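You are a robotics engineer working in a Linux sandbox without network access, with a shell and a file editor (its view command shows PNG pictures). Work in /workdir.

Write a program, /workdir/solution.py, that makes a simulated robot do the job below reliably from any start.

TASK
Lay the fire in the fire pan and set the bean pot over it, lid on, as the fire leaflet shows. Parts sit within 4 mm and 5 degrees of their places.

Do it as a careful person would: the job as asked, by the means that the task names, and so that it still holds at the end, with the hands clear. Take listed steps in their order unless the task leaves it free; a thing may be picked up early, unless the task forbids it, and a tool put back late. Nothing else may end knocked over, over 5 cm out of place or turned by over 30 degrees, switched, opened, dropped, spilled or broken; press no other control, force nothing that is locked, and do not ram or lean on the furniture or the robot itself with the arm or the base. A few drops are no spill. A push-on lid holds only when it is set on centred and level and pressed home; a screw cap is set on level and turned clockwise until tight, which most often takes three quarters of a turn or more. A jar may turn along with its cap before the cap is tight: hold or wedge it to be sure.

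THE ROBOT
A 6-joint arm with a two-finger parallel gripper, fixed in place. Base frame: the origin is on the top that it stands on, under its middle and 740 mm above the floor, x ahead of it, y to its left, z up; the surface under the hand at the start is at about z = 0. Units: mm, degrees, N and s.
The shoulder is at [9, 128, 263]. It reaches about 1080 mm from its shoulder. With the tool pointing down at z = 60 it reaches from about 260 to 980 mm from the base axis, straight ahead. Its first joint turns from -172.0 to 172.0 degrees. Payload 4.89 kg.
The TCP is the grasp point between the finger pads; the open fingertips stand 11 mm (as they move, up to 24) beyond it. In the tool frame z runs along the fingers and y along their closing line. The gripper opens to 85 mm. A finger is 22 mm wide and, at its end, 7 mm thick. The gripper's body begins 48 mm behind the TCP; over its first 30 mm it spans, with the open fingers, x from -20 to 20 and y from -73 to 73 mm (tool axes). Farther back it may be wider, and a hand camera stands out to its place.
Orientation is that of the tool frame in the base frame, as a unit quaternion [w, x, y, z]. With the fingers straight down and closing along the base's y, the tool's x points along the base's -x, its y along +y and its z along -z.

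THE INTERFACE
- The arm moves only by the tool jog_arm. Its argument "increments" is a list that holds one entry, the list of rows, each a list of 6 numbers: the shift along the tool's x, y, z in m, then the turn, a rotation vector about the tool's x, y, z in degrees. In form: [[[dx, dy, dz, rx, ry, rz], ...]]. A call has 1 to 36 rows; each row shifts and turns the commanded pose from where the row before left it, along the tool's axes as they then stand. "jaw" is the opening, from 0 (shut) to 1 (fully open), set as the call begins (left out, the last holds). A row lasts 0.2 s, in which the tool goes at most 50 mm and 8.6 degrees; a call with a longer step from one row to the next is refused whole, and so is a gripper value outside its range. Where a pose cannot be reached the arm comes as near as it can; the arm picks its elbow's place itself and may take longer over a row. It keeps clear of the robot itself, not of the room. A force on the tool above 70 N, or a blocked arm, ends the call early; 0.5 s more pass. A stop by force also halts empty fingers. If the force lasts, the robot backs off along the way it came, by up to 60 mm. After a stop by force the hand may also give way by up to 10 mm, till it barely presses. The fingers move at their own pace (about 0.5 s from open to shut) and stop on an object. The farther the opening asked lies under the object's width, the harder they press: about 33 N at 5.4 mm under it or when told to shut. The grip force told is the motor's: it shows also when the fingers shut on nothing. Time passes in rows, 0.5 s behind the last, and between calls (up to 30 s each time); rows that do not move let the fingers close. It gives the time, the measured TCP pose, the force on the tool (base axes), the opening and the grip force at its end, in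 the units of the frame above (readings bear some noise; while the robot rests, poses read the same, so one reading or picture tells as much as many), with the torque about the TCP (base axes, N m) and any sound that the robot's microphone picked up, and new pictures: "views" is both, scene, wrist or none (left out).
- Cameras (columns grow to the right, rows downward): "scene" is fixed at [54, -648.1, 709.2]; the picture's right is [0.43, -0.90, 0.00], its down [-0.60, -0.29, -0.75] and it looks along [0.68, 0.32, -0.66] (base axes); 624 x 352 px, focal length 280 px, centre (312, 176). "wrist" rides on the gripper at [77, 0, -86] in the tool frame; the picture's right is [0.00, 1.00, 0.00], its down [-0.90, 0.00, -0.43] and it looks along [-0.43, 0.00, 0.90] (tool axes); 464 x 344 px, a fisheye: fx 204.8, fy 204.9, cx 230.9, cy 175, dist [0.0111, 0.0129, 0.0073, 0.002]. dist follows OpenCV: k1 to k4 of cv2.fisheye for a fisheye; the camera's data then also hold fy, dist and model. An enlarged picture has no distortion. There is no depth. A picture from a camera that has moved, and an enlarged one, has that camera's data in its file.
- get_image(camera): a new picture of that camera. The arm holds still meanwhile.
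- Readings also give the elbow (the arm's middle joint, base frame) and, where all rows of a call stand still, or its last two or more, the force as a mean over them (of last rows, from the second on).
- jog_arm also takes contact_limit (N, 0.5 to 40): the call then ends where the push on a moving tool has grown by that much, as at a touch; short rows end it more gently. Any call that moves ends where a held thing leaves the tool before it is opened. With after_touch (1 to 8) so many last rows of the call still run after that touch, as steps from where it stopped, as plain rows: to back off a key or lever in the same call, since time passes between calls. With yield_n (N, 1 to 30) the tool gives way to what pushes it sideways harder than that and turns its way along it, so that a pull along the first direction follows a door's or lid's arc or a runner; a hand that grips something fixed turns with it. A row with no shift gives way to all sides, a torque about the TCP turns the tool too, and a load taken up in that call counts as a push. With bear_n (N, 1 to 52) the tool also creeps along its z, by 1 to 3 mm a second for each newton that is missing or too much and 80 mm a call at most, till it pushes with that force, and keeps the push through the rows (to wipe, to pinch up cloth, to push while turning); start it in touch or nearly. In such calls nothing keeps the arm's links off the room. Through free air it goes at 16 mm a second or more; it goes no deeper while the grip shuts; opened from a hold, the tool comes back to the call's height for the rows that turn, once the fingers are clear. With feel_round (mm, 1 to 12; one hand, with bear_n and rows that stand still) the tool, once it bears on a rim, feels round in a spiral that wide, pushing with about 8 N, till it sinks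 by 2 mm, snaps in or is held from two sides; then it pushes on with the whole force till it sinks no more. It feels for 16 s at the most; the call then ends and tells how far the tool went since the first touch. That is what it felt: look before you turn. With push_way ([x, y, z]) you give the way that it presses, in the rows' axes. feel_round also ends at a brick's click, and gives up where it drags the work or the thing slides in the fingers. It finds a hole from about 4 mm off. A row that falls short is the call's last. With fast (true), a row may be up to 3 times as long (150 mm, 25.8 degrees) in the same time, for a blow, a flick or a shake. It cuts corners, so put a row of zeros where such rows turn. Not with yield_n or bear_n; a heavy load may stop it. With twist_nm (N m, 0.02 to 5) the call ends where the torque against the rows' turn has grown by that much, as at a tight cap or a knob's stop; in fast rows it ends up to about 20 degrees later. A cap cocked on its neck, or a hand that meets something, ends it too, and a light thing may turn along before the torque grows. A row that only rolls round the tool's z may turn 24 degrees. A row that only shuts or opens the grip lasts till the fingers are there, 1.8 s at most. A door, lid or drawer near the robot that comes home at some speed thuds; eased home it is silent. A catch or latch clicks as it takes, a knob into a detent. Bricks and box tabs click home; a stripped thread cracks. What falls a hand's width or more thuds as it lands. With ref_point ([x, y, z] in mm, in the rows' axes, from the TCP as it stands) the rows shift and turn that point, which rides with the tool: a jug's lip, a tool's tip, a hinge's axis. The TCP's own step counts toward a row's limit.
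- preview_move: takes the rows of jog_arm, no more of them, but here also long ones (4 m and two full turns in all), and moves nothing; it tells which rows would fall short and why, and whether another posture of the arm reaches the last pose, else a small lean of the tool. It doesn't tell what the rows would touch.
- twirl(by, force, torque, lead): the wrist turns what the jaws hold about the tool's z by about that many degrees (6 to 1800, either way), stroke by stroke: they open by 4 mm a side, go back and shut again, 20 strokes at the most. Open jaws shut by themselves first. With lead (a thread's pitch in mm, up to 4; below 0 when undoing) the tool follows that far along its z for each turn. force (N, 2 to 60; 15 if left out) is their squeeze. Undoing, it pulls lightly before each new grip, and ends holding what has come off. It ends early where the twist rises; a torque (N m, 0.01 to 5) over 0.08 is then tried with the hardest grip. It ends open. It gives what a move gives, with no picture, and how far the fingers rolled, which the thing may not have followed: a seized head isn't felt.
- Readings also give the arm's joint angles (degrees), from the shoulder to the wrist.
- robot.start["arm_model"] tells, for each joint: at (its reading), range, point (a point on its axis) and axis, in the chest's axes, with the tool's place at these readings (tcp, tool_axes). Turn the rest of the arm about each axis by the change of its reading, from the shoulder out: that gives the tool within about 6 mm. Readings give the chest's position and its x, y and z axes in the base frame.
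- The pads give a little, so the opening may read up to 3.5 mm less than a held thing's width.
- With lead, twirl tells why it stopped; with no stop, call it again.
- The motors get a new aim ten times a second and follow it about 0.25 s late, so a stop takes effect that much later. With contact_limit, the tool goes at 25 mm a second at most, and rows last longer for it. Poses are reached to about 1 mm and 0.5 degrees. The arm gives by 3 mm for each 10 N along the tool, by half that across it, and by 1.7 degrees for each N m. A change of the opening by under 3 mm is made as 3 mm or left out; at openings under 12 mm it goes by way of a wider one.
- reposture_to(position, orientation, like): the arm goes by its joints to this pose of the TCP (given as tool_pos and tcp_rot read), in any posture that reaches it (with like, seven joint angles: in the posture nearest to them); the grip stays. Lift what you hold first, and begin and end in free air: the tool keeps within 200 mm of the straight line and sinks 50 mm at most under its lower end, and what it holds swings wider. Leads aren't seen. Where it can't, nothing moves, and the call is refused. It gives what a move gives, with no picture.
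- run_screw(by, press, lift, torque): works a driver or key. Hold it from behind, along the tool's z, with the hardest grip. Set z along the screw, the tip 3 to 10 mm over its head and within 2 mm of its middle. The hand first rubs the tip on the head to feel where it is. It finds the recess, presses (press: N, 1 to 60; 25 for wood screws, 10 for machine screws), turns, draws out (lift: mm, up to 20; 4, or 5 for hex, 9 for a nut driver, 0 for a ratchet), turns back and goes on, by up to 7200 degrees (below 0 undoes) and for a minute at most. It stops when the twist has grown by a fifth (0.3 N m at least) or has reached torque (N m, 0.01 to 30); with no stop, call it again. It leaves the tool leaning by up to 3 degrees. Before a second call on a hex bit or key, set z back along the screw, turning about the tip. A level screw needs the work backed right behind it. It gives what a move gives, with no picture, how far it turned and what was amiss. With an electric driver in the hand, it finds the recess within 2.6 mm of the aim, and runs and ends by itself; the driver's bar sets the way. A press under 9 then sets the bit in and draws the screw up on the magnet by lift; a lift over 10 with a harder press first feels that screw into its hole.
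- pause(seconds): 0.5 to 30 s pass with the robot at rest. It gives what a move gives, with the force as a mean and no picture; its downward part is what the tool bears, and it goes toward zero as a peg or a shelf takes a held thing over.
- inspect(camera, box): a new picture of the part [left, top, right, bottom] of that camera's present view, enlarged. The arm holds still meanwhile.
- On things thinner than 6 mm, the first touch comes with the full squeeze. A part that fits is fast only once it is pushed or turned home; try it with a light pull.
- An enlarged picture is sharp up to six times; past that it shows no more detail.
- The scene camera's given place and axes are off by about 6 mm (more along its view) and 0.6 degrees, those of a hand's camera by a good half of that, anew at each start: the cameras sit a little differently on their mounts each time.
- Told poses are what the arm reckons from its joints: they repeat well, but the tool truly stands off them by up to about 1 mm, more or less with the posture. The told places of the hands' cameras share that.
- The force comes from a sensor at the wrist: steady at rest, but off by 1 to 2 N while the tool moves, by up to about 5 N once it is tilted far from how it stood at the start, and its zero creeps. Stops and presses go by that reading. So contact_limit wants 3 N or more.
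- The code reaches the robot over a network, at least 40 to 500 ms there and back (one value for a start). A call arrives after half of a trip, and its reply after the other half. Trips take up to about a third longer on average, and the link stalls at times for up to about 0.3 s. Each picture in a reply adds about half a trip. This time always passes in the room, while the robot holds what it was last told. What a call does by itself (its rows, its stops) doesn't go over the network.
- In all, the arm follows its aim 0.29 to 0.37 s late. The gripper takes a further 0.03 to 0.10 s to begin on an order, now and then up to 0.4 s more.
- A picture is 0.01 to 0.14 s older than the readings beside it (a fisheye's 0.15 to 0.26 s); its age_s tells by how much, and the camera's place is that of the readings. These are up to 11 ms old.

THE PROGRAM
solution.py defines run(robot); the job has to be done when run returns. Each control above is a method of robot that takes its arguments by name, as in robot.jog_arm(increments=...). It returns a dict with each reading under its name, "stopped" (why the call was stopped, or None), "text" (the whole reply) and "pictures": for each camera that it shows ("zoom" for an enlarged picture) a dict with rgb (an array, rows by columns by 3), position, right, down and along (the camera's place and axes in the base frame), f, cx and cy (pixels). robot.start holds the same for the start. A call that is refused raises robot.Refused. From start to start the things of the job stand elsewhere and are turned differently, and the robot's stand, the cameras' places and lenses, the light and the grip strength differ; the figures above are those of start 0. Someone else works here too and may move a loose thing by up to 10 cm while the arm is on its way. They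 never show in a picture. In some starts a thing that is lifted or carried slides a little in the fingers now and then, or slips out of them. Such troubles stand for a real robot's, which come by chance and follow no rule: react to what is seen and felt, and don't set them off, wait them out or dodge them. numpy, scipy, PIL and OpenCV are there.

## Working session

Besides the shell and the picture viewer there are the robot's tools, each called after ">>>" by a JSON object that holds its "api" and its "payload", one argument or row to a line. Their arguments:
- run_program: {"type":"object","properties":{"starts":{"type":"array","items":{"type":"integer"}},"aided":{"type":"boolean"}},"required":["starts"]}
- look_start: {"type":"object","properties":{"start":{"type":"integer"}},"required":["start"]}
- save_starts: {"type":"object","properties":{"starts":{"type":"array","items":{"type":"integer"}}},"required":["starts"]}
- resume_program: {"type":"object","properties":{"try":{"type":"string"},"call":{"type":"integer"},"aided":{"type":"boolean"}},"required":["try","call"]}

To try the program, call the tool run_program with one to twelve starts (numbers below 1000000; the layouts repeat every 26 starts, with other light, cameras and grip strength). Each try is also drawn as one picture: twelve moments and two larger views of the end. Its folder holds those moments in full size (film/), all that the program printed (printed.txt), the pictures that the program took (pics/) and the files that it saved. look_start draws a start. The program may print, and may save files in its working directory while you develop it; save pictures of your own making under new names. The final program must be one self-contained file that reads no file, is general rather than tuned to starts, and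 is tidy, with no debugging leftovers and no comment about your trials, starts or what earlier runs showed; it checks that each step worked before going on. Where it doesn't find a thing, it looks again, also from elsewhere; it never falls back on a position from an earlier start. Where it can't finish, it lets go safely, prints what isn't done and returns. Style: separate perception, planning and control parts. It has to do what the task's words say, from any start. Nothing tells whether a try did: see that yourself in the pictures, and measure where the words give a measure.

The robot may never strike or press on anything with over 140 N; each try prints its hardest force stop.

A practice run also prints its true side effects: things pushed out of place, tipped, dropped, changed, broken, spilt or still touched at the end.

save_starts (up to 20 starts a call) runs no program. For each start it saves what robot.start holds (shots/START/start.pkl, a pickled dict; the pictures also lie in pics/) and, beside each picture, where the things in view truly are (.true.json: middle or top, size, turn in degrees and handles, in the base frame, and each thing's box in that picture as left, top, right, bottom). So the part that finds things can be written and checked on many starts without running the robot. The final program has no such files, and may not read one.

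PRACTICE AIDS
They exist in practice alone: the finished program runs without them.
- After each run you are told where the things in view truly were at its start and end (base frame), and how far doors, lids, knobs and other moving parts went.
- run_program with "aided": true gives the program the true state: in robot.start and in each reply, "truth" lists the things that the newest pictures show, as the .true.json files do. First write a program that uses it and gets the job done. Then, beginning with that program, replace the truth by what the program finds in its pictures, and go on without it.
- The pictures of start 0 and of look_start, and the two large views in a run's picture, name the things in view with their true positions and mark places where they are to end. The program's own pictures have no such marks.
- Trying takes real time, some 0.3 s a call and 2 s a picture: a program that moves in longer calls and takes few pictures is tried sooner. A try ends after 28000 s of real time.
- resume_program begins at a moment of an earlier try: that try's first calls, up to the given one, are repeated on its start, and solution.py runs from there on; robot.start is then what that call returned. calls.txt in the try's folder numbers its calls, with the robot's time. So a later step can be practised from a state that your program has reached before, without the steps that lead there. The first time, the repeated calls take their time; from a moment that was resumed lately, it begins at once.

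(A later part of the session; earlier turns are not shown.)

```bash
cd /workdir && cat src/38_scene.py src/40_kin.py
```

```text
def find_in_hand(held, view, others):
    """Where a held part sits in the fingers, in the tool frame, and how well the picture bears that out.

    Most often it sits as it did; else it has slid or turned between the pads.
    """
    hand = view.hand.pose
    frame, guess = hand @ shift(z=PINCH_DEPTH), held.moved(hand)
    sag = np.array([1.0, 1.5, 1.5, 7.0, 2.0, 2.0]) * (held.shape in (RING, POT))
    tries = []
    for along, down, pitch in ((1, 0.7, 0.4), (4, 4, 7), (14, 12, 24), (60, 1, 1)):
        spread = np.hypot(sag, (along, 0.9, down, 0.5, pitch, 0.4))
        start = search(guess, [view], others, spread, frame)
        thing = fit(start, [view], others, np.minimum(spread, 2), frame=frame)
        tries.append((thing, merit(thing, [view], others) - 0.05 * min(len(tries), 2)))
        if max(share for _, share in tries) > 0.82:
            break
    thing, share = max(tries, key=lambda pair: pair[1])
    return thing.moved(inverse(hand)), share


class Scene:
    """What is known of the things on the table."""

    def __init__(self, mat, steps):
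        self.mat, self.steps, self.pan = mat, steps, None
        self.fixtures, self.loose = [Thing(PEDESTAL, np.eye(4))], []
        self.shunned = []

    @property
    def built(self):
        return [step.part for step in self.steps if step.part]

    def things(self, *without):
        known = [self.pan, *self.fixtures, *self.loose, *self.built]
        return [thing for thing in known if thing and thing not in without]

    def lacking(self, kind):
        """How many parts of a kind are neither laid nor known to lie about."""
        return (sum(step.kind is kind and not step.part for step in self.steps)
                - sum(part.shape is kind for part in self.loose))

    def find_pan(self, views):
        for pan, _ in detect(PAN, 1, views, self.fixtures, self.mat)[:1]:
            along = yaw_of(self.mat.pose)
            self.pan = Thing(PAN, level(*pan.position[:2], MAT_TOP, along + wrap(yaw_of(pan.pose) - along, 90)))
        return self.pan

    def trace_mat(self, views):
        """Find the mat's edges closely, and keep clear of the leaflet that stands behind the pan."""
        for spread in ((70, 25, 0.1, 0.01, 0.01, 3), (10, 5, 0.1, 0.01, 0.01, 0.6)):
            self.mat = search(self.mat, views, self.things(), spread, self.mat.pose)
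        self.mat = fit(self.mat, views, self.things(), (5, 5, 0.1, 0.01, 0.01, 1))
        x, y, _ = apply(inverse(self.mat.pose), self.pan.position)
        behind = shift(x) @ turn(Z * 180 * (y < 0)) @ shift(y=MAT_SIZE[1] / 2 + 35)
        self.shunned = [Thing(LEAFLET_SPACE, self.mat.pose @ behind)]

    def confirm(self, part, views):
        """Measure a loose part anew. Tells whether the last of the pictures still shows it there."""
        others = self.things(part)
        thing, share = settle(part.shape, part.pose, views, others, 5.0, known=True)
        if share < 0.85 and part.shape is not LEG:
            thing, share = max((thing, share), locate(part.shape, part.pose, views, others, self.mat),
                               key=lambda pair: pair[1])
        if len(views) > 1:
            thing, share = settle(part.shape, thing.pose, views[-1:], others, 3.0, known=True)
        if share < 0.5 or part.shape is STICK and support(thing, views[-1:], others, ends=True)[0] < 0.25:
            return False
        part.pose = thing.pose
        return True

    def update(self, views):
        """Forget the loose parts that the pictures show to be gone, and look in them for all that lack."""
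        for part in list(self.loose):
            showing = [view for view in views if view.shows(part.points, self.things(part)).mean() > 0.8]
            if showing and settle(part.shape, part.pose, showing, self.things(part), 5.0, known=True)[1] < 0.4:
                self.loose.remove(part)
        for kind in (GRATE, RING, POT, LID, STICK, STARTER, LEG):
            count = self.lacking(kind)
            if count > 0:
                found = detect(LEG_IN_HOLDER if kind is LEG else kind, count, views, self.things(), self.mat)
                for part, _ in found[:count]:
                    self._add(part, views)

    def _add(self, part, views):
        if part.shape is LEG_IN_HOLDER:
            self.fixtures.append(Thing(HOLDER, part.pose))
            part = Thing(LEG, part.pose)
        self.loose.append(part)
        if part.shape is RING and part.position[2] > MAT_TOP + REST_HEIGHT / 2:
            rests = [Thing(RING_RESTS, part.pose @ quarter @ shift(z=-REST_HEIGHT)) for quarter in QUARTERS[:2]]
            self.fixtures.append(max(rests, key=lambda thing: support(thing, views, self.things())[0]))

    def goal(self, step):
        """Where a step's part belongs; the ring and the lid go by the parts that bear them."""
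        goal, bearers = self.pan.pose @ step.place, self.bearers(step)
        if bearers and step.kind in (RING, LID):
            goal[:2, 3] = np.mean([apply(bearer.pose, Z * bearer.shape.high[2]) for bearer in bearers], axis=0)[:2]
        return goal

    def bearers(self, step):
        """The things that a step's part has to fit into or over."""
        if step.kind is GRATE:
            return [self.pan]
        if step.kind is LEG:
            return [Thing(SOCKET, self.pan.pose @ step.place)]
        return [part for part in self.built if part.shape is {RING: LEG, LID: POT}.get(step.kind)]

    def check(self, step, view):
        """Measure a part that has just been laid; tells how well the picture shows it resting at its height."""
        part, goal = step.part, self.goal(step)
        guess = level(*part.position[:2], goal[2, 3], yaw_of(part.pose))
        seen, share = settle(step.kind, guess, [view], self.things(part), 4.0, known=True)
        if share < 0.75:
            seen, share = max((seen, share), settle(step.kind, guess, [view], self.things(part), 12.0),
                              key=lambda pair: pair[1])
        part.pose = seen.pose
        return share

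    def misfit(self, step):
        """How far a laid part is from its place, in mm and in degrees."""
        error = inverse(self.goal(step)) @ step.part.pose
        spin = abs(wrap(yaw_of(error), step.kind.period)) if step.kind.period else 0.0
        return np.linalg.norm(error[:3, 3]), max(spin, tilt_of(error))

    def drift(self, step, view, held):
        """How far beside their known places a step's bearers show in a picture."""
        total, weight = np.zeros(3), 8.0
        for bearer in self.bearers(step):
            others = [held, *self.things(bearer, self.pan)]
            seen = search(bearer, [view], others, (2.5, 2.5, 0.1, 0.01, 0.01, 0.01))
            seen = fit(seen, [view], others, (1.5, 1.5, 0.1, 0.01, 0.01, 0.01))
            share, count = support(seen, [view], others)
            if share > 0.5:
                total, weight = total + (seen.position - bearer.position) * share * count, weight + share * count
        return shift(*(total / max(weight - 8, 8))[:2])


# ======================================================================================
# Planning
# ======================================================================================

DOWN = turn(Y * 180)
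HOVER = 45.0        # how far back from a grip the hand looks, and lets off after it
SHOVE_OPENING = 50
TRAVEL_FLOOR = 75.0     # nothing is carried lower than this, in case a part has been moved unseen


class Kinematics:
    """Which poses the arm reaches in the posture that it starts in, and the ways between them."""

    ELBOW_RANGE, WRIST_RADIUS, ROLL_LIMIT, LIMB_RADIUS = (14.0, 158.5), 200.0, 170.0, 60.0

    def __init__(self, start):
        model = start["arm_model"]
        points, axes = np.array(model["point"]), np.array(model["axis"])
        wrist = points[6] + axes[6] * ((points[5] - points[6]) @ axes[6])
        self.shoulder = points[0] + start["chest position"]
        self.upper, self.fore, self.link = (np.linalg.norm(np.cross(b - a, axes[1])) for a, b in
                                            ((points[1], points[3]), (points[3], points[4]), (points[4], wrist)))
        self.offset = (wrist - points[0]) @ axes[1]
        self.length = np.linalg.norm(model["tcp"] - wrist)

    def outward(self, point):
        return unit((point - self.shoulder) * (1, 1, 0))

    def _wrist(self, pose):
        """The wrist's middle from the shoulder, the elbow's axis and the direction of the wrist's link."""
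        wrist = pose[:3, 3] - self.length * pose[:3, 2] - self.shoulder
        swing = np.arctan2(wrist[1], wrist[0]) - np.arcsin(min(1, self.offset / max(np.hypot(*wrist[:2]), 1e-6)))
        side = np.array([-np.sin(swing), np.cos(swing), 0])
        return wrist, side, unit(np.cross(pose[:3, 2], side))

    def joints(self, pose):
        """The wrist's distance from the base axis, the elbow's bend and the hand's roll."""
        wrist, side, link = self._wrist(pose)
        span = np.linalg.norm(wrist - self.offset * side - self.link * link)
        bend = (span ** 2 - self.upper ** 2 - self.fore ** 2) / (2 * self.upper * self.fore)
        roll = np.arctan2(link @ pose[:3, 1], -link @ pose[:3, 0])
        return np.hypot(*wrist[:2]), np.degrees(np.arccos(np.clip(bend, -1, 1))), np.degrees(roll)

    def upper_arm(self, pose):
        side = self._wrist(pose)[1]
        return Thing(UPPER_ARM, level(*self.shoulder, np.degrees(np.arctan2(-side[0], side[1]))))

    def limbs(self, pose):
        """Points along the middle of the wrist's three housings."""
        wrist, side, link = self._wrist(pose)
        knee = wrist - self.link * link
        corners = np.array([wrist + 40 * pose[:3, 2], wrist, knee, knee - (self.offset + 20) * side])
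        return self.shoulder + np.linspace(corners[:-1], corners[1:], 5).reshape(-1, 3)

    def leeway(self, pose):
        """How far the pose lies within the arm's limits, roughly in degrees; negative if it is out of reach."""
        radius, bend, roll = self.joints(pose)
        low, high = self.ELBOW_RANGE
        return min((radius - self.WRIST_RADIUS) / 2, bend - low, 2 * (high - bend), self.ROLL_LIMIT - abs(roll))

    def path(self, poses, pace=45.0):
        """Straight ways from pose to pose in steps of one row, turning the way that the wrist allows."""
        steps = []
        for a, b in zip(poses, poses[1:]):
            change = b @ inverse(a)
            yaw = yaw_of(change)
            lean = rotation_vector(change @ turn(Z * -yaw))
            yaw += 360 * round((self.joints(a)[2] - self.joints(b)[2] - yaw) / 360)
            offset = b[:3, 3] - a[:3, 3]
            swing = np.hypot(yaw, np.linalg.norm(lean))
            count = int(np.ceil(max(np.linalg.norm(offset) / pace, swing / 8.0) - 1e-3))
            for share in np.arange(1, count + 1) / max(count, 1):
                pose = turn(lean * share) @ turn(Z * yaw * share) @ a
                pose[:3, 3] = a[:3, 3] + offset * share
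                steps.append(pose)
        return steps or [poses[-1]]


@dataclass(frozen=True, eq=False)
class Grip:
    """The tool's pose in a part's frame, the part's width there, and the opening to come with."""
    pose: np.ndarray
    width: float
    opening: int
    cost: float

    def seated(self, pose):
        """How a part at `pose` in the tool frame sits once the pads have centred it and set it true to their faces."""
        pinch = shift(z=PINCH_DEPTH)
        slip = step_of(inverse(pinch) @ pose @ self.pose @ pinch) * (1, 0, 1, 0, 1, 0)
        return pinch @ nudge(slip) @ inverse(pinch) @ inverse(self.pose)


def _pinches(frame, width, floor, leans, plays=(10, 5), inset=8.0, cost=0.0):
    """Grips that close along the y of `frame`, `inset` mm behind the fingertips, which stay above `floor`."""
    for flip, lean, play in itertools.product((0, 180), sorted({*leans, *np.negative(leans)}), plays):
        dip = inset * np.cos(np.radians(lean)) + 11 * abs(np.sin(np.radians(lean)))
        pose = shift(z=max(0, floor + dip - frame[2, 3])) @ frame @ turn(Z * flip) @ DOWN @ turn(Y * lean)
        yield Grip(pose @ shift(z=inset - finger_reach(width)), width, round(width + 2 * play),
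                   cost + 0.2 * (plays[0] - play))


def _spins(step, end=180):
    return [turn(Z * angle) for angle in range(0, end, step)]


@lru_cache(maxsize=None)
def grips(kind):
    """The grips that hold a part well enough to lay it."""
    if kind is GRATE:
        sets = [_pinches(turn(Z * 90), 69.5, 2.5, (0, 10, 20), plays=(4,))]
    elif kind is STARTER:
        sets = [_pinches(spin @ shift(z=-3), STARTER_SIDE, -11, (0, 15, 30, 45), (10, 5, 3)) for spin in _spins(90)]
    elif kind is STICK:
        sets = [_pinches(shift(x), STICK_SIDE, -5.5, (0, 10, 20, 30, 40), (9, 5, 3), cost=abs(x) / 25)
                for x in (0, -16, 16, -32, 32, -40, 40)]
    elif kind is LEG:
        sets = [_pinches(spin @ shift(z=COLLAR_TOP - 2), 20, 0, (0, 15), (8, 5), inset=16) for spin in _spins(30)]
    elif kind is RING:
        sets = [_pinches(spin @ shift(y=42), 17.5, floor, (0, 12, 24, 36), plays=(7, 4), cost=cost)
                for spin in _spins(90, 360) for floor, cost in ((-5, 0), (2, 12))]
    elif kind is POT:
        sets = [_pinches(spin @ shift(y=47.5), 4.5, 38, (0, 10, 20), plays=(7,)) for spin in _spins(15, 360)]
    else:
        sets = [_pinches(spin @ shift(z=KNOB_TOP - 8), 21.6, 18, (0, 15, 30, 40, 50)) for spin in _spins(15)]
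    return [grip for each in sets for grip in each if Thing(kind, inverse(grip.pose)).nearest(
        hand_shape(grip.opening).points, 5.0) > 1]


@lru_cache(maxsize=None)
def makeshift_grips(kind):
    """Also the shallow and the canted grips, which do for moving a wooden block out of a tight spot."""
    if kind not in (STICK, STARTER):
        return grips(kind)
    half, found = kind.high[2], []
    frames = [shift(x) for x in (0, -25, 25, -50, 50)] if kind is STICK else _spins(90)
    for frame, cant, depth in itertools.product(frames, (0, -10, 10, -20, 20), (14.5, 11.5, 8, 4.5)):
        cost = abs(frame[0, 3]) / 25 + abs(cant) / 5 + 40 / depth
        for grip in _pinches(frame, 2 * half, half - depth, (0, 15, 30), (7, 4), cost=cost):
            pose = frame @ turn(X * cant) @ inverse(frame) @ grip.pose
            tips = apply(pose, [(0, side * half, finger_reach(2 * half)) for side in (-1, 1)])
            if tips[:, 2].max() < half - 4:
                found.append(Grip(pose, grip.width + abs(cant) / 10, grip.opening + abs(cant) // 3, grip.cost))
    return grips(kind) + found


class Planner:
    """Chooses grips, viewpoints and routes that keep the hand clear of all that is known."""

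    def __init__(self, kinematics, scene, eye):
        self.kinematics, self.scene, self.eye = kinematics, scene, eye

    def distances(self, pose, opening, held=None, without=(), enough=20.0):
        """How near the hand, with what it holds, comes to the table and to each thing."""
        points = apply(pose, hand_shape(round(opening)).points)
        things, extra = [self.scene.mat, *self.scene.shunned, *self.scene.things(*without)], []
        if held:
            load = apply(pose, held.points)
            points, extra = np.vstack([points, load]), [self.kinematics.upper_arm(pose).nearest(load, enough)]
        limbs, girth = self.kinematics.limbs(pose), self.kinematics.LIMB_RADIUS
        for thing in things:
            near = points[points[:, 2] < thing.position[2] + thing.shape.radius + enough]
            extra.append(min(thing.nearest(near, enough), thing.nearest(limbs, enough + girth) - girth))
        return np.array([min(points[:, 2].min(), enough), *extra])

    def _strain(self, pose):
        """The cost of working at a pose, for its lean and for how near it is to the arm's limits."""
        leeway = min(self.kinematics.leeway(each) for each in (pose, pose @ shift(z=-HOVER), shift(z=30) @ pose))
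        lean = 180 - tilt_of(pose)
        if leeway < 0 or lean > 62:
            return np.inf
        return lean / 12 + max(0, 12 - leeway) / 4 + abs(self.kinematics.joints(pose)[2]) / 300

    def _crowding(self, pose, opening, without):
        """The cost of coming to a grip or leaving it with open fingers, for what stands close by."""
        gaps = np.min([self.distances(pose @ shift(z=-back), opening, None, without, 8.0)
                       for back in (0, HOVER / 2, HOVER)], axis=0)
        return np.inf if gaps.min() < 1 else ((8 - gaps) ** 2).sum() / 12

    def _placings(self, kind, hold, goal):
        """The tool's poses that put a part at its goal, with their costs; `hold` is the tool in the part's frame."""
        poses = [goal @ turn(Z * angle) @ hold for angle in np.arange(0, 360, kind.period or 30)]
        return sorted(((self._strain(pose), pose) for pose in poses), key=lambda pair: pair[0])

    def placing(self, held, opening, goal, start):
        """The best pose of the tool for setting down what it holds, or None."""
        roll = self.kinematics.joints(start)[2]
        options = [(strain + self._crowding(pose, opening, ()) + abs(self.kinematics.joints(pose)[2] - roll) / 200, pose)
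                   for strain, pose in self._placings(held.shape, inverse(held.pose), goal) if strain < np.inf]
        cost, pose = min(options, key=lambda pair: pair[0], default=(np.inf, None))
        return pose if cost < np.inf else None

    def grip(self, part, goal, choice=grips, without=()):
        """The best grip with which the part can be both taken and set at its goal, or None."""
        best, without = (np.inf, None), [part, *without]
        options = [(grip.cost + self._strain(part.pose @ grip.pose), grip) for grip in choice(part.shape)]
        for cost, grip in sorted(options, key=lambda pair: pair[0]):
            if cost >= best[0]:
                break
            cost += self._crowding(part.pose @ grip.pose, grip.opening, without)
            for strain, pose in self._placings(part.shape, grip.pose, goal) if cost < best[0] else []:
                if cost + strain < best[0] - 0.1:
                    total = cost + strain + self._crowding(pose, grip.opening, without)
                    best = min(best, (total, grip), key=lambda pair: pair[0])
        return best[1]

    def free_spot(self, part):
        """The nearest place on the mat where a part can lie with room around it, in easy reach; or None."""
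        mat, kind, others = self.scene.mat, part.shape, self.scene.things(part)
        spots = [mat.pose @ level(x, y, MAT_TOP - kind.low[2], yaw)
                 for x in range(-380, 381, 20) for y in range(-140, 141, 20) for yaw in (0, 90)]
        spots = [spot for spot in spots if 330 < np.hypot(*(spot[:2, 3] - self.kinematics.shoulder[:2])) < 850]
        spots.sort(key=lambda spot: np.linalg.norm(spot[:3, 3] - part.position))
        for room in (32.0, 20.0, 8.0):
            for spot in spots:
                points = apply(spot, kind.points[::3])
                inside = (abs(apply(inverse(mat.pose), points)[:, :2]) < MAT_SIZE[:2] / 2 - 10).all()
                beside_pan = abs(apply(inverse(self.scene.pan.pose), points)[:, :2]).max(axis=1).min() > 110
                if inside and beside_pan and all(other.nearest(points, room) >= room for other in others):
                    return spot
        return None

    def shove(self, part, spot):
        """The tool's poses before and after one open finger pushes a block to where it can be gripped; or None."""
        half, opening, mat = part.shape.high[2], SHOVE_OPENING, self.scene.mat
        for length, spin in itertools.product((14, 24), _spins(90 if part.shape is STARTER else 180, 360)):
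            frame = level(*part.position, yaw_of(part.pose)) @ spin
            moved = part.moved(shift(*frame[:3, 1] * length))
            blocked = any(other.nearest(moved.points, 2.0) < 2 for other in self.scene.things(part))
            if blocked or unrest(moved, mat) > 1 or mat.distance(moved.position[None])[0] > 35:
                continue
            for depth, flip, cant in itertools.product((10, 7, 3.6), (0, 180), (0, 8, 14, 20)):
                tool = frame @ shift(0, -half - 3, half - depth) @ turn(X * cant) @ shift(y=opening / 2)
                tool = tool @ turn(Z * flip) @ DOWN @ shift(z=-finger_reach(opening))
                end = shift(*frame[:3, 1] * (length + 3)) @ tool
                if all(self._strain(pose) + self._crowding(pose, opening, [part]) < np.inf for pose in (tool, end)):
                    if self.grip(moved, spot, makeshift_grips, [part]):
                        return tool, end, moved.pose
                    break
        return None

    def viewpoint(self, points, attitudes, rays, distance, opening, without=()):
        """A pose from which the camera sees the points along one of the `rays` (tool axes), or None."""
        best, target = (0.0, None), (points.min(axis=0) + points.max(axis=0)) / 2
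        for rank, (attitude, ray) in enumerate(itertools.product(attitudes, rays)):
            pose = attitude.copy()
            pose[:3, 3] = target - pose[:3, :3] @ (self.eye + unit(np.array(ray)) * distance)
            if best[0] < 1 - 0.02 * rank and self.kinematics.leeway(pose) > 2:
                hidden = [thing.hides(apply(pose, self.eye), points) for thing in self.scene.things(*without)]
                merit = 1 - np.any(hidden, axis=0).mean() - 0.02 * rank
                if merit > best[0] and self.distances(pose, opening).min() > 15:
                    best = merit, pose
        return best[1]

    def overhead(self, target, yaw):
        """Attitudes of the tool for looking down at a place, the least leaning first."""
        across = np.cross(self.kinematics.outward(target), Z)
        return [turn(across * lean) @ turn(Z * yaw) @ DOWN for lean in (0, 12, -12, 24, -24, 36, -36)]

    def route(self, start, goal, opening, held=None):
        """Poses that lead from start to goal over all that stands between, or None."""
        def room(pose):
            return self.distances(pose, opening, held).min()

        def free(poses, margin):
            return all(self.kinematics.leeway(pose) > -4 and room(pose) >= margin
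                       for pose in self.kinematics.path(poses, 22.0))

        def climb(end, height):
            outward = self.kinematics.outward(end[:3, 3])
            outward *= np.sign(550 - (end[:3, 3] - self.kinematics.shoulder) @ outward)
            rise = max(0, height - end[2, 3])
            for aside, first in [(0, 0), *itertools.product((40, 80, 120, 160, 200), (0.5, 0))]:
                poses = [shift(*outward * across + Z * rise * up) @ end
                         for across, up in ((0, 0), (0, first), (aside, first), (aside, 1))]
                if free(poses[-1:], 18.0) and free(poses, min(10.0, room(end) - 2)):
                    return poses

        def lowest(pose):
            points = hand_shape(round(opening)).points
            return apply(pose, np.vstack([points, held.points]) if held else points)[:, 2].min()

        near = gap(start, goal)[0] < 200 or min(lowest(start), lowest(goal)) > TRAVEL_FLOOR
        if near and free([start, goal], min(18.0, room(start) - 1, room(goal) - 1)):
            return [goal]
        least = TRAVEL_FLOOR + max(pose[2, 3] - lowest(pose) for pose in (start, goal))
        for height in np.arange(least, 460, 25):
            up, down = climb(start, height), climb(goal, height)
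            if up and down and free([up[-1], down[-1]], 18.0):
                return up[1:] + down[::-1]
        return None
```

```bash
cd /workdir && cat src/50_arm.py src/55_job.py
```

```text
# ======================================================================================
# Control
# ======================================================================================

class Trouble(Exception):
    """A step went otherwise than planned."""


class Dropped(Trouble):
    """The held part has left the fingers."""


class Arm:
    """Moves the tool through poses and keeps the readings."""

    FULL_OPENING, MOST_ROWS = 85.0, 36
    STICTION = np.repeat([0.5, 0.25], 3)

    def __init__(self, robot):
        self.robot, self.mount = robot, np.eye(4)
        self.kinematics = Kinematics(robot.start)
        self._read(robot.start)
        self.aim = self.pose
        self._first_view = View(robot.start["pictures"]["wrist"], self.hand, self.mount)
        self.eye = apply(inverse(self.pose), self._first_view.eye)

    def _read(self, reply):
        w, x, y, z = reply["tcp_rot"]
        self.pose = shift(*reply["tool_pos"])
        self.pose[:3, :3] = Rotation.from_quat([x, y, z, w]).as_matrix()
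        self.opening = float(np.clip(reply["grip_width"], 0, self.FULL_OPENING))
        self.force = np.array(reply.get("mean force", reply["contact_force"]), float)
        self.reply = reply

    @property
    def hand(self):
        return Thing(hand_shape(round(self.opening)), self.pose)

    def _rows(self, poses):
        steps = [inverse(a) @ b for a, b in zip([self.aim, *poses], poses)]
        return [[[*map(float, step[:3, 3] / 1000), *map(float, rotation_vector(step))] for step in steps]]

    def follow(self, poses, **options):
        """Go through the poses, one row each. Tells whether the arm got to the last of them."""
        for first in range(0, len(poses), self.MOST_ROWS):
            part = poses[first:first + self.MOST_ROWS]
            self._read(self.robot.jog_arm(increments=self._rows(part), **options))
            if self.reply["stopped"] or "out of reach" in self.reply["text"]:
                on_row = "row's line" in self.reply["text"]
                self.aim = self._stopping_point([self.aim, *part]) if on_row else self.pose
                if "left the tool" in self.reply["text"]:
                    raise Dropped("it slipped out of the fingers")
                return False
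            self.aim = part[-1]
        return True

    def _stopping_point(self, poses):
        """The pose on the way through `poses` at which the arm has stopped, or its own if it has left that way."""
        best = (2.5, self.pose)
        for a, b in zip(poses, poses[1:]):
            whole, done = step_of(inverse(a) @ b), step_of(inverse(a) @ self.pose)
            done_of_row = whole * np.clip(whole @ done / max(whole @ whole, 1e-9), 0, 1)
            if np.linalg.norm(done - done_of_row) < best[0]:
                best = np.linalg.norm(done - done_of_row), a @ nudge(done_of_row)
        return best[1]

    def go(self, *goals, pace=45.0, **options):
        return self.follow(self.kinematics.path([self.aim, *goals], pace), **options)

    def trued(self, goal):
        """The aim that brings the tool to a pose near its present one, for all that the arm sags."""
        error = step_of(inverse(self.aim) @ self.pose)
        return goal @ inverse(nudge(error - np.clip(error, -self.STICTION, self.STICTION)))

    def set_opening(self, opening):
        return self.follow([self.aim], jaw=opening / self.FULL_OPENING)

    def wide_view(self):
        return View(self.robot.get_image(camera="wrist")["pictures"]["wrist"], self.hand, self.mount)

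    def zoom(self, box):
        picture = self.robot.inspect(camera="wrist", box=[int(value) for value in box])["pictures"]["zoom"]
        return View(picture, self.hand, self.mount)

    def view(self, points, margin=10.0):
        """A picture from the hand's camera, enlarged as far as it still takes in the points."""
        wide = self._first_view
        height, width = wide.colour.shape[:2]
        pixels = np.clip(wide.project(apply(wide.hand.pose @ inverse(self.pose), points)), 0, (width, height))
        low, high = pixels.min(axis=0) - margin, pixels.max(axis=0) + margin
        if (high - low).max() > 300:
            return self.wide_view()
        half = np.clip((high - low).max() / 2, 38, 125)
        middle = np.clip((low + high) / 2, half, (width - half, height - half))
        return self.zoom([*(middle - half), *(middle + half)])


class Builder:
    """Carries out the leaflet's steps, checking each one."""

    SURVEY_BOX, SURVEY_RAY = (106, 0, 356, 250), (-0.09, 0, 1)
    TRIES = 4
    CLOSE_ENOUGH = (2.3, 2.5)       # mm and degrees; the rest of the task's tolerance is left for errors of sight
    PROBES = [(0, 0), (0, 0), *[(radius * np.cos(angle), radius * np.sin(angle))
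                                for radius in (1.5, 2.8) for angle in np.radians((0, 180, 60, 240, 120, 300))]]

    def __init__(self, robot):
        self.robot, self.arm, self.steps = robot, Arm(robot), leaflet_steps()
        self.scene = self.planner = self.held = self.grip = None

    # ---- moving and looking

    def move(self, goal, opening=None):
        """Take the hand to a pose, over whatever is in the way."""
        arm, options = self.arm, {}
        if opening is not None and abs(opening - arm.opening) > 1:
            options["jaw"] = opening / arm.FULL_OPENING
        route = self.planner.route(arm.aim, goal, max(arm.opening, opening or 0), self.held)
        if route is None:
            raise Trouble("there is no clear way for the hand")
        if not arm.go(*route, pace=35.0 if self.held else 45.0, **options):
            raise Trouble(f"the arm stopped on its way ({arm.reply['stopped'] or 'out of reach'})")

    def look_down(self, target, distance, yaw, attitudes=None):
        """A broad picture of a place from above; None if the camera can't be brought there."""
        attitudes = attitudes or self.planner.overhead(target, yaw)
        pose = self.planner.viewpoint(target[None], attitudes, [self.SURVEY_RAY], distance, self.arm.FULL_OPENING,
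                                      self.scene.things(self.scene.fixtures[0]))
        if pose is None:
            return None
        self.move(pose, self.arm.FULL_OPENING)
        return self.arm.zoom(self.SURVEY_BOX)

    def sweep(self, aside=-20.0, distance=400.0, spin=0.0):
        """Pictures from above, all along the mat."""
        frame = self.scene.mat.pose
        views = [self.look_down(apply(frame, (x, aside, MAT_TOP)), distance, yaw_of(frame) + spin)
                 for x in (-280, -90, 100, 290)]
        return [view for view in views if view]

    def find_workplace(self):
        """Find the mat in the first pictures, or else by looking around."""
        arm = self.arm
        views = [View(picture, arm.hand) for picture in self.robot.start["pictures"].values()]
        for bearing in (0, -45, 45, None):
            mat = find_mat(views)
            if mat:
                self.scene = Scene(mat, self.steps)
                self.planner = Planner(arm.kinematics, self.scene, arm.eye)
                return
            if bearing is not None:
                arm.go(turn(Z * bearing) @ shift(550, 0, 450) @ DOWN)
                views.append(arm.wide_view())
        raise Trouble("the mat is nowhere to be seen")

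    def survey(self):
        """Find the pan, true the camera on it, and find the parts."""
        scene = self.scene
        for aside, spin in ((-20, 0), (60, 30), (-60, -30)):
            views = self.sweep(aside, spin=spin)
            if scene.find_pan(views):
                break
        else:
            raise Trouble("the pan is nowhere to be seen")
        middle, yaw = scene.pan.position + Z * PAN_RIM, yaw_of(scene.pan.pose)
        close = [self.look_down(middle, distance, 0, [turn(Z * yaw) @ turn(Y * lean) @ turn(Z * spin) @ DOWN])
                 for spin, lean, distance in ((0, -22, 290), (-120, 0, 190), (0, 0, 190), (120, 0, 190))]
        calibrate(scene.pan, [view for view in close + views if view and view.shows(scene.pan.points).mean() > 0.5])
        scene.trace_mat(views)
        scene.update(views + [view for view in close[:1] if view])
        if any(scene.lacking(step.kind) for step in self.steps):
            scene.update(self.sweep(40, 360, 25))

    def look_around(self, place, kind):
        """Look for a part that was last known near a place: there first, then everywhere, from several sides."""
        scene, yaw = self.scene, yaw_of(self.scene.mat.pose)
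        if place is not None:
            side = scene.mat.pose[:3, 1]
            views = [self.look_down(place * (1, 1, 0) + side * aside, 380, yaw) for aside in (-50, 50)]
            scene.update([view for view in views if view])
        for aside, distance, spin in ((-20, 400, 0), (50, 360, 30), (-80, 360, -30)):
            if not scene.lacking(kind):
                return
            scene.update(self.sweep(aside, distance, spin))
            if any(part.shape is kind for part in scene.loose):
                return

    # ---- taking a part

    def choose(self, step):
        """The loose part to use for a step, and the grip for it: the nearest one that can be taken."""
        scene = self.scene
        if not any(part.shape is step.kind for part in scene.loose):
            self.look_around(None, step.kind)
        parts = sorted((part for part in scene.loose if part.shape is step.kind),
                       key=lambda part: gap(part.pose, scene.pan.pose)[0])
        for part in parts:
            grip = self.planner.grip(part, scene.goal(step))
            if grip:
                return part, grip
        if not parts:
            raise Trouble("it is nowhere to be seen")
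        self.free(parts)
        return None, None

    def free(self, parts):
        """Move one of these parts, none of which can be laid from where it lies, to a better place."""
        spots = [(part, spot) for part in parts if (spot := self.planner.free_spot(part)) is not None]
        for part, spot in spots:
            grip = self.planner.grip(part, spot, makeshift_grips)
            if grip:
                self.take(part, grip)
                return self.set_aside(spot)
        for part, spot in spots:
            self.examine(part, self.planner.overhead(part.position, yaw_of(part.pose)), SHOVE_OPENING)
            plan = self.planner.shove(part, spot) if part.shape in (STICK, STARTER) else None
            if plan:
                return self.shove(part, *plan)
        raise Trouble("no grip on it is free")

    def shove(self, part, start, end, result):
        arm = self.arm
        self.move(start @ shift(z=-HOVER), SHOVE_OPENING)
        if arm.go(arm.trued(start), pace=5.0, contact_limit=6.0):
            arm.go(arm.trued(end), pace=3.0, contact_limit=8.0)
            part.pose = result
        arm.go(shift(z=HOVER) @ arm.aim, pace=12.0)
        self.examine(part, self.planner.overhead(part.position, yaw_of(part.pose)), SHOVE_OPENING)

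    def confirm(self, part, views):
        if not self.scene.confirm(part, views):
            self.scene.loose.remove(part)
            self.arm.go(shift(z=30) @ self.arm.aim)
            self.look_around(part.position, part.shape)
            raise Trouble("it is no longer where it was")

    def examine(self, part, attitudes, opening):
        """Measure a loose part from close by and somewhat aside; gives the pictures taken."""
        rays = [(x, y, 1) for x in (-0.15, -0.4, 0.1) for y in (0.45, -0.45)] + [(-0.15, 0, 1)]
        pose = self.planner.viewpoint(part.points[::7], attitudes, rays, 190 + part.shape.radius, opening, [part])
        if pose is None:
            return []
        self.move(pose, opening)
        views = [self.arm.view(part.points)]
        self.confirm(part, views)
        return views

    def take(self, part, grip):
        arm = self.arm
        views = self.examine(part, [part.pose @ grip.pose], grip.opening)
        self.move(part.pose @ grip.pose @ shift(z=-HOVER), grip.opening)
        self.confirm(part, [*views, arm.view(part.points)])
        pick = part.pose @ grip.pose
        hover, target = arm.trued(pick @ shift(z=-HOVER)), arm.trued(pick)
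        if not arm.go(hover, target, pace=5.0, contact_limit=6.0) and gap(arm.pose, pick)[0] > 3:
            arm.go(hover)
            raise Trouble("the fingers met something on their way to it")
        hold = grip.seated(inverse(arm.pose) @ part.pose)
        arm.set_opening(0)
        if abs(arm.opening - grip.width) > min(4, grip.width / 2):
            arm.set_opening(grip.opening)
            arm.go(hover)
            raise Trouble("the fingers did not close on it as they should")
        self.scene.loose.remove(part)
        self.held, self.grip = Thing(part.shape, hold), grip
        if not arm.go(shift(z=SOCKET_TOP + 5 if part.shape is LEG else 25) @ arm.aim, pace=10.0):
            raise Trouble("it did not lift")

    # ---- setting it down

    def sight(self, step):
        """Measure the held part and its place in one picture; gives the place."""
        arm, scene = self.arm, self.scene
        goal = scene.goal(step)
        view = arm.view(np.vstack([self.held.moved(arm.pose).points, apply(goal, step.kind.points)]))
        held, share = find_in_hand(self.held, view, scene.things())
        if share < 0.35:
            raise Trouble("it can't be made out in the fingers")
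        self.held = held
        return scene.drift(step, view, held.moved(arm.pose)) @ goal

    def lower(self, place, beyond):
        """Go down until the held part touches; tells how far over `place` the tool then is."""
        arm = self.arm
        arm.go(shift(z=-beyond) @ arm.trued(place), pace=1.5, contact_limit=4.0)
        return arm.pose[2, 3] - place[2, 3]

    def release(self):
        """Let go and draw back; gives the part as it was left."""
        arm = self.arm
        part, self.held = self.held.moved(arm.pose), None
        arm.set_opening(self.grip.opening)
        arm.go(arm.aim @ shift(z=-HOVER), pace=12.0)
        return part

    def approach(self, goal, height):
        """Bring the held part over a goal; gives the turn about the goal's z at which it will lie there."""
        place = self.planner.placing(self.held, self.grip.opening, goal, self.arm.aim)
        if place is None:
            raise Trouble("there is no room for the hand at its place")
        self.move(shift(z=height) @ place)
        return inverse(goal) @ place @ self.held.pose

    def set_aside(self, spot):
        spin = self.approach(spot, 20)
        self.lower(spot @ spin @ inverse(self.held.pose), 12)
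        self.scene.loose.append(Thing(self.release().shape, spot @ spin))

    def lay(self, step):
        """Set the held part in its place. One that does not go in is lifted and tried again, a little aside."""
        arm, scene = self.arm, self.scene
        spin = self.approach(scene.goal(step), step.entry + 25)
        goal = self.sight(step)
        for probe in self.PROBES:
            arm.go(arm.trued(shift(z=step.entry + 9) @ goal @ spin @ inverse(self.held.pose)), pace=8.0)
            goal = self.sight(step)
            place = shift(*probe) @ goal @ spin @ inverse(self.held.pose)
            arm.go(arm.trued(shift(z=step.entry + 4) @ place), pace=8.0)
            if self.lower(place, 6) < (min(0.55 * step.entry, 6) if step.entry else 8):
                break
            arm.go(shift(z=place[2, 3] + step.entry + 9 - arm.pose[2, 3]) @ arm.aim, pace=5.0)
        else:
            raise Trouble("it does not go into its place")
        step.part = self.release()
        self.check(step)

    def check(self, step):
        """Look at a part that has been laid; one that is out of place counts as loose again."""
        share = self.scene.check(step, self.arm.view(step.part.points))
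        if share < 0.5 or (np.array(self.scene.misfit(step)) > self.CLOSE_ENOUGH).any():
            self.scene.loose.append(step.part)
            step.part = None
            raise Trouble("it does not lie true")

    # ---- the whole job

    def recover(self, step, trouble):
        """Empty the hand after a trouble, and find a dropped part again."""
        if self.held and isinstance(trouble, Dropped):
            place, self.held = self.held.moved(self.arm.pose).position, None
            self.arm.go(shift(z=30) @ self.arm.aim)
            self.look_around(place, step.kind)
        elif self.held:
            self.set_aside(self.planner.free_spot(self.held.moved(self.arm.pose)))

    def build(self):
        self.find_workplace()
        self.survey()
        for step in self.steps:
            for attempt in range(self.TRIES):
                try:
                    part, grip = self.choose(step)
                    if part:
                        self.take(part, grip)
                        self.lay(step)
                        break
                except Trouble as trouble:
                    print("TROUBLE", step.name, trouble)
                    self.recover(step, trouble)
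            else:
                return
        self.arm.go(shift(z=60) @ self.arm.aim)


def run(robot):
    Builder(robot).build()
```

```bash
cd /workdir && cat dev/debug.py dev/sum.py dev/util.py dev/resume.py dev/exp_ring.py dev/mk.sh dev/ed.py dev/log.sh; ls runs | tail -40
```

```text
# ---- development hooks
import pickle, time, traceback
np.set_printoptions(precision=2, suppress=True, linewidth=200)
_LOG = []
def print(*a):
    _LOG.append(' '.join(map(str, a)))
_TRUTH = {'now': [], 'start': None}
def _true(thing):
    mid = apply(thing.pose, (thing.shape.low + thing.shape.high) / 2)
    c = [t for t in _TRUTH['now'] if t['name'].endswith(thing.shape.name)]
    if not c: return ''
    t = min(c, key=lambda t: np.linalg.norm(np.subtract(t.get('centre', t.get('top')), mid)))
    dy = wrap(yaw_of(thing.pose) - t['yaw'] - 90 * (thing.shape is POT), thing.shape.period or 1e-9)
    return f" | est-true {mid - t.get('centre', t.get('top'))} {dy:.1f} T{t.get('tilt', 0):.0f}"
_N = [0]
def _pp(pose): return f"{pose[:3,3]} yaw {yaw_of(pose):.1f} tilt {tilt_of(pose):.1f}"
def _draw(tag, view, things, others=()):
    im = (255*(view.picture['rgb'][..., ::-1]/255.)**0.75).astype(np.uint8)
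    im = cv2.resize(im, None, fx=1.5, fy=1.5, interpolation=cv2.INTER_CUBIC)
    for t, col in zip(things, [(0,0,255)]+[(0,255,255)]*20):
        px = visible_outline(t, view, [o for o in [*things, *others] if o is not t])[1]
        for u, v in (px + 0.5) * 1.5 - 0.5: cv2.circle(im, (int(u*16), int(v*16)), 10, col, -1, cv2.LINE_AA, 4)
    _N[0] += 1
    cv2.imwrite(f"d{_N[0]:03d}_{tag}.jpg", im)
    return _N[0]
def _wrap(owner, name, after):
    inner = getattr(owner, name) if owner else globals()[name]
    def outer(*a, **k):
        r = inner(*a, **k); after(r, *a, **k); return r
    if owner: setattr(owner, name, outer)
    else: globals()[name] = outer
_inner_follow = Arm.follow
def _follow(arm, poses, **o):
    r = 'EXC'
    try:
        r = _inner_follow(arm, poses, **o); return r
    finally:
        text = arm.reply['text']; tail = [l for l in text.split('\n') if 'sound' in l.lower() or 'heard' in l.lower() or 'reach' in l or ('stopped' in l and 'changed by as much' not in l)]
        if 'contact_limit' in o or o.get('jaw') == 0 or r is not True or tail:
            print(f"    {'touch' if 'contact_limit' in o else 'shut' if o.get('jaw') == 0 else 'jog'} {len(poses)} {r} t={arm.reply.get('time_s')} at {arm.pose[:3,3]} err {arm.pose[:3,3]-poses[-1][:3,3]} w={arm.opening} F={arm.force}" + (' REPLY ' + ' / '.join(tail)[:300] if tail else ''))
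Arm.follow = _follow
def _confirm(r, scene, part, views):
    n = _draw('look_'+part.shape.name, views[-1], [part], scene.things(part))
    print(f"  [{n}] confirm {part.shape.name} {r} {_pp(part.pose)} sup {[round(float(support(part,[v],scene.things(part))[0]),2) for v in views]}" + _true(part))
_wrap(Scene, 'confirm', _confirm)
def _inhand(r, held, view, others):
    d = r[0].pose @ inverse(held.pose)
    print(f"  inhand {held.shape.name} share {r[1]:.2f} shift {r[0].position-held.position} rot {rotation_vector(d)} world {_pp(view.hand.pose @ r[0].pose)}" + _true(r[0].moved(view.hand.pose)))
_wrap(None, 'find_in_hand', _inhand)
def _drift(r, scene, step, view, held):
    n = _draw('hand_'+step.kind.name, view, [held]+[b.moved(r) for b in scene.bearers(step)], scene.things(*scene.bearers(step), scene.pan))
    print(f"  [{n}] drift {r[:2,3]}")
_wrap(Scene, 'drift', _drift)
def _update(r, scene, views):
    print('  update:', [(p.shape.name, *p.position.round().astype(int).tolist()) + ((f'T{tilt_of(p.pose):.0f}',) if tilt_of(p.pose) > 4 else ()) for p in scene.loose])
_wrap(Scene, 'update', _update)
_wrap(None, 'calibrate', lambda r, t, v: print('  calibrate', len(v), _pp(t.pose), v[0].mount[:3,3], rotation_vector(v[0].mount)))
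def _before(owner, name, f):
    inner = getattr(owner, name)
    def outer(*a, **k):
        f(*a, **k); return inner(*a, **k)
    setattr(owner, name, outer)
_before(Builder, 'take', lambda b, part, grip: print(f"== {part.shape.name} t={b.arm.reply.get('time_s')} cpu={time.process_time():.0f}: {_pp(part.pose)} grip at {grip.pose[:3,3]} lean {180-tilt_of(part.pose@grip.pose):.0f} open {grip.opening} joints {np.array(b.arm.kinematics.joints(part.pose@grip.pose))}"))
def _check(r, scene, step, view):
    n = _draw('laid_'+step.kind.name, view, [step.part], scene.things(step.part))
    e = inverse(scene.pan.pose @ step.place) @ step.part.pose
    print(f"  [{n}] LAID {step.kind.name} share {r:.2f} off {e[:2,3]} yaw {wrap(yaw_of(e), step.kind.period or 1e-9):.1f}" + _true(step.part))
_wrap(Scene, 'check', _check)
_wrap(Builder, 'lower', lambda r, *a: print(f"  proud {r:.1f}"))
_wrap(Planner, 'shove', lambda r, *a: print("  SHOVE", r and [_pp(p) for p in r]))
_wrap(Planner, 'free_spot', lambda r, *a: print("  SPOT", r is not None and _pp(r)))

# ---- recording for offline replay
import io
_RECORDS, _VIEWS = [], []
_NAMES = {id(v): k for k, v in list(globals().items()) if isinstance(v, Shape)}
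class _Pickler(pickle.Pickler):
    def persistent_id(self, obj):
        if isinstance(obj, View):
            meta = {k: v for k, v in obj.picture.items() if k != 'rgb'}
            opening = next(o for o in range(0, 86) if hand_shape(o) is obj.hand.shape) if not hasattr(obj, '_o') else obj._o
            obj._o = opening
            return ('view', meta, opening, obj.hand.pose.copy(), obj.mount.copy())
        if callable(obj) and getattr(obj, '__name__', '') in ('grips', 'makeshift_grips'):
            return ('shape', obj.__name__)
        if isinstance(obj, Shape):
            return ('shape', _NAMES[id(obj)])
        if isinstance(obj, (Scene, Thing, Step, Grip, Planner, Kinematics)):
            self.keep.append(obj)
        return None
    def reducer_override(self, obj):
        if isinstance(obj, type) and obj.__name__ in globals() and globals()[obj.__name__] is obj and obj.__module__ == Thing.__module__:
            return eval, (f"__import__('lib').{obj.__name__}",)
        return NotImplemented
def _record(owner, name):
    inner = getattr(owner, name) if owner else globals()[name]
    def outer(*a, **k):
        buf = io.BytesIO(); p = _Pickler(buf); p.keep = []
        try:
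            p.dump((a, k)); _RECORDS.append((name, _N[0], buf.getvalue()))
        except Exception as e: print('record failed', name, e)
        return inner(*a, **k)
    if owner: setattr(owner, name, outer)
    else: globals()[name] = outer
for _o, _n in ((Scene, 'update'), (Scene, 'confirm'), (Scene, 'drift'), (Scene, 'check'), (Scene, 'review'), (Scene, 'rummage'), (None, 'find_in_hand'), (None, 'calibrate'), (Planner, 'route'), (Planner, 'grip'), (Planner, 'placing'), (Planner, 'shove')):
    if hasattr(_o, _n) if _o else _n in globals(): _record(_o, _n)
def _score(robot):
    if 'truth' not in robot.start: return
    g = [t for t in robot.start['truth'] if 'grate' in t['name']][0]
    pan = level(*g['centre'][:2], 12, g['yaw']) @ shift(-205, -30)
    seen = robot.get_image(camera='scene')['truth'] + robot.get_image(camera='wrist')['truth']
    out = []
    for step in leaflet_steps():
        goal = pan @ step.place; mid = apply(goal, (step.kind.low + step.kind.high) / 2)
        c = [t for t in seen if t['name'].endswith(step.kind.name)]
        t = min(c, key=lambda t: np.linalg.norm(np.subtract(t['centre'], mid)), default=None)
        e = np.linalg.norm(np.subtract(t['centre'], mid)) if t else 99
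        out.append(f"{step.kind.name[:3]} " + ('?' if e > 17 else f"{e:.1f}/{wrap(t['yaw'] + 90 * (step.kind is POT) - yaw_of(goal), step.kind.period or 1e-9):.0f}"))
    print('SCORE', ' '.join(out))
_run = run
def run(robot):
    class Spy:
        Refused, start = robot.Refused, robot.start
        def __getattr__(self, name):
            def call(**k):
                r = getattr(robot, name)(**k)
                if r.get('pictures') and 'truth' in r: _TRUTH['now'] = r['truth']
                return r
            return call
    try:
        _run(Spy())
    except BaseException:
        print(traceback.format_exc()); raise
    finally:
        try: _score(robot)
        except Exception: print(traceback.format_exc())
        open('log.txt', 'w').write('\n'.join(_LOG) + '\n')
        pickle.dump(_RECORDS, open('records.pkl', 'wb'))
import sys, re
for run in sys.argv[1:]:
    print('#', run); t = 0; last = ''
    for l in open(run + '/log.txt'):
        l = l.rstrip(); m = re.search(r' t=([\d.]+)', l)
        if m: t = float(m.group(1))
        out = None
        if l.startswith('TROUBLE') or l.startswith('SCORE') or 'SHOVE' in l or 'Error' in l or l.startswith('NOTE'): out = l
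        elif 'REPLY' in l: out = 'REPLY ' + re.sub('stopped in row.*force on.*', 'STOP', l.split('REPLY')[1])[:110]
        elif 'inhand' in l:
            n = [float(x) for x in re.findall(r'-?\d+\.?\d*', l.split('world')[0])]
            if n[0] < 0.7 or max(map(abs, n[1:4])) > 2.5 or max(map(abs, n[4:7])) > 2: out = re.sub(r'world.*tilt', 'tilt', l)
        elif 'proud' in l and abs(float(l.split()[-1])) > 2.5: out = l
        if out and out != last: print(f' {t:.0f}', re.sub(r' +', ' ', out)[:170]); last = out
import pickle, sys, glob, json, time
sys.path.insert(0,'/workdir/dev')
from lib import *
import lib
np.set_printoptions(precision=2, suppress=True, linewidth=160)
def load(folder):
    out, truth, mat, model = pickle.load(open(folder+'/views.pkl','rb'))
    mount = np.eye(4)
    views = {}
    for tag, pic, pose, opening in out:
        views.setdefault(tag, []).append(View(pic, Thing(hand_shape(round(opening)), pose), mount))
    return views, truth, mat, mount
def draw(view, things, scale=2, others=None, gamma=0.7):
    im = (255*(view.picture['rgb'][..., ::-1]/255.)**gamma).astype(np.uint8)
    im = cv2.resize(im, None, fx=scale, fy=scale, interpolation=cv2.INTER_CUBIC)
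    for t in things:
        lines = t.shape.outline(apply(inverse(t.pose), view.eye))
        p = apply(t.pose, lines[:, :3])
        p = p[view.shows(p, [o for o in (others if others is not None else things) if o is not t])]
        for u, v in (view.project(p) + 0.5) * scale - 0.5 if len(p) else []:
            cv2.circle(im, (int(u*16), int(v*16)), 12, (0, 0, 255), -1, cv2.LINE_AA, 4)
    return im
def sheet(ims, cols, path):
    from mont import mont
    cv2.imwrite(path, mont(ims, cols))
def tpose(t):
    return level(*t['centre'], t['yaw'])
import io
class Replay:
    def __init__(self, folder):
        self.folder = folder
        self.records = pickle.load(open(folder+'/records.pkl','rb'))
        self.pics = [(json.load(open(f)), f[:-5]+'.png') for f in sorted(glob.glob(folder+'/pics/*.json')) if 'true' not in f]
    def find(self, name):
        return [i for i, r in enumerate(self.records) if r[0] == name]
    def get(self, i):
        outer = self; cache = {}
        class U(pickle.Unpickler):
            def persistent_load(self, pid):
                if pid[0] == 'shape': return getattr(lib, pid[1])
                _, meta, opening, pose, mount = pid
                def cost(j):
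                    j = j.get('camera', j)
                    return np.abs(np.subtract(j['position'], meta['position'])).sum() + abs(j['cx']-meta['cx']) + abs(j['f']-meta['f']) + np.abs(np.subtract(j['along'], meta['along'])).sum()*10 + 10*abs(j.get('age_s',0)-meta.get('age_s',0))
                f = min(outer.pics, key=lambda p: cost(p[0]))[1]
                if f not in cache:
                    cache[f] = View(dict(meta, rgb=cv2.imread(f)[..., ::-1].copy()), Thing(hand_shape(opening), pose), mount); cache[f].file = f
                return cache[f]
        return U(io.BytesIO(self.records[i][2])).load()
def pp(pose): return f"{pose[:3,3]} yaw {yaw_of(pose):.1f} tilt {tilt_of(pose):.1f}"


# ---- resume harness: a Builder in the state that an earlier try recorded
def _load_record(folder, index):
    records = pickle.load(open(folder + '/records.pkl', 'rb'))
    mounts = []
    class U(pickle.Unpickler):
        def persistent_load(self, pid):
            if pid[0] == 'shape': return globals()[pid[1]]
            mounts.append(pid[4]); return None
    import sys, types
    sys.modules['lib'] = types.SimpleNamespace(**globals())
    for name, n, data in records:
        if name == 'confirm': U(io.BytesIO(data)).load(); break
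    found = [U(io.BytesIO(data)).load()[0] for name, n, data in records if name == 'grip']
    return [a for a in found if index(a)][0][0].scene, mounts[0]
def _resumed(robot, folder, start, index):
    first = pickle.load(open(f'/workdir/shots/{start % 26}/start.pkl', 'rb'))
    class R:
        Refused = robot.Refused
        def __getattr__(self, name): return getattr(robot, name)
    r = R(); r.start = first
    b = Builder(r)
    b.arm._read(robot.pause(seconds=0.5)); b.arm.aim = b.arm.pose
    b.arm.follow([b.arm.aim]); 
    b.scene, b.arm.mount[:] = _load_record(folder, index)
    b.steps = b.scene.steps
    b.planner = Planner(b.arm.kinematics, b.scene, b.arm.eye)
    return b
def _run(robot):
    b = _resumed(robot, '/workdir/runs/019_start4', 4, lambda a: a[1].shape is RING)
    arm, step = b.arm, b.steps[14]
    ring = [p for p in b.scene.loose if p.shape is RING][0]
    def truth():
        t = [t for t in robot.get_image(camera='wrist')['truth'] if 'ring' in t['name']]
        return t[0] if t else None
    def trial(frame, width, floor, lean, touch, tag):
        gs = [g for g in _pinches(frame, width, floor, (lean,), plays=(7,))]
        g = min(gs, key=lambda g: b.planner._strain(ring.pose @ g.pose) + 5 * ((ring.pose @ g.pose)[0, 2] > 0.01))
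        pick = ring.pose @ g.pose
        b.move(pick @ shift(z=-HOVER), g.opening)
        arm.go(arm.trued(pick), pace=5.0, contact_limit=6.0)
        if touch:
            arm.go(shift(z=-6) @ arm.aim, pace=1.0, contact_limit=3.0)
            arm.go(shift(z=touch) @ arm.aim)
        z0 = arm.pose[2, 3] - pick[2, 3]
        arm.set_opening(0); start = arm.aim
        f0 = robot.pause(seconds=0.5)
        try:
            arm.go(shift(z=25) @ start, pace=10.0)
            f1 = robot.pause(seconds=0.5); t1 = truth()
            arm.go(shift(0, -100, 25) @ start, shift(0, 0, 25) @ start, shift(0, -100, 25) @ start, shift(z=25) @ start, pace=35.0)
            robot.pause(seconds=3); t2 = truth()
            print('NOTE', tag, 'lean', lean, 'dz', round(z0, 1), 'w', arm.opening, f0['contact_force'], f1['contact_force'], f1['moment'], t1['centre'], t1['tilt'], t2['centre'], t2['tilt'])
        except Dropped:
            print('NOTE', tag, lean, 'DROPPED')
            t = truth(); ring.pose = level(*t['centre'][:2], t['centre'][2] - 4, t['yaw']); arm.set_opening(g.opening); arm.go(shift(z=40) @ arm.aim); return None
        return g, start
    def put(r, where=None):
        if r is None: return
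        g, start = r
        if where is not None:
            b.held = Thing(RING, inverse(g.pose)); b.scene.loose.remove(ring)
            b.move(shift(z=25) @ where @ g.pose); b.held = None; b.scene.loose.append(ring)
        arm.go(shift(z=-35) @ arm.aim, pace=3.0, contact_limit=4.0); arm.set_opening(g.opening); arm.go(arm.aim @ shift(z=-HOVER))
        t = truth(); ring.pose = level(*t['centre'][:2], t['centre'][2] - 4, t['yaw'])
    put(trial(shift(y=42), 17.5, -5, 22, 0, 'rests'), level(800, -50, 12))
    for lean in (0, 12, 24):
        put(trial(shift(y=42), 17.5, 2, lean, 0, 'mat'))
        put(trial(shift(y=42), 17.5, 2, lean, 0.7, 'mat touch'))
    for lean in (0, 20):
        put(trial(turn(Z * 45) @ shift(x=66), 12, 2, lean, 0.7, 'arm touch'))
cd /workdir; cat src/[1-5]*.py > dev/lib.py; cat dev/lib.py dev/debug.py "$@" > solution.py; python -c "import solution"
import sys
def rep(path, old, new, count=1):
    s = open('/workdir/'+path).read()
    assert s.count(old) >= 1, (path, old)
    assert count != 1 or s.count(old) == 1, ('many', path, old)
    open('/workdir/'+path, 'w').write(s.replace(old, new))
def between(path, start, end, new):
    s = open('/workdir/'+path).read()
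    assert s.count(start) == 1, (path, start, s.count(start))
    i = s.index(start); j = len(s) if end is None else s.index(end, i + 1)
    open('/workdir/'+path, 'w').write(s[:i] + new + s[j:])
cut -c1-${W:-200} $1/log.txt | sed 's/stopped in row.*force on.*/STOP/'
005_start3
006_start3
007_start3
008_start4
009_start4
010_start4
011_start3
011_start5
012_start0
012_start10
012_start17
012_start2
012_start21
012_start23
012_start5
012_start8
013_start3
014_start3
015_start3
016_start3
017_start0
017_start17
017_start21
017_start5
018_start1
018_start21
018_start5
018_start7
019_start10
019_start11
019_start12
019_start13
019_start14
019_start2
019_start4
019_start6
019_start8
019_start9
020_start4
021_start4
```

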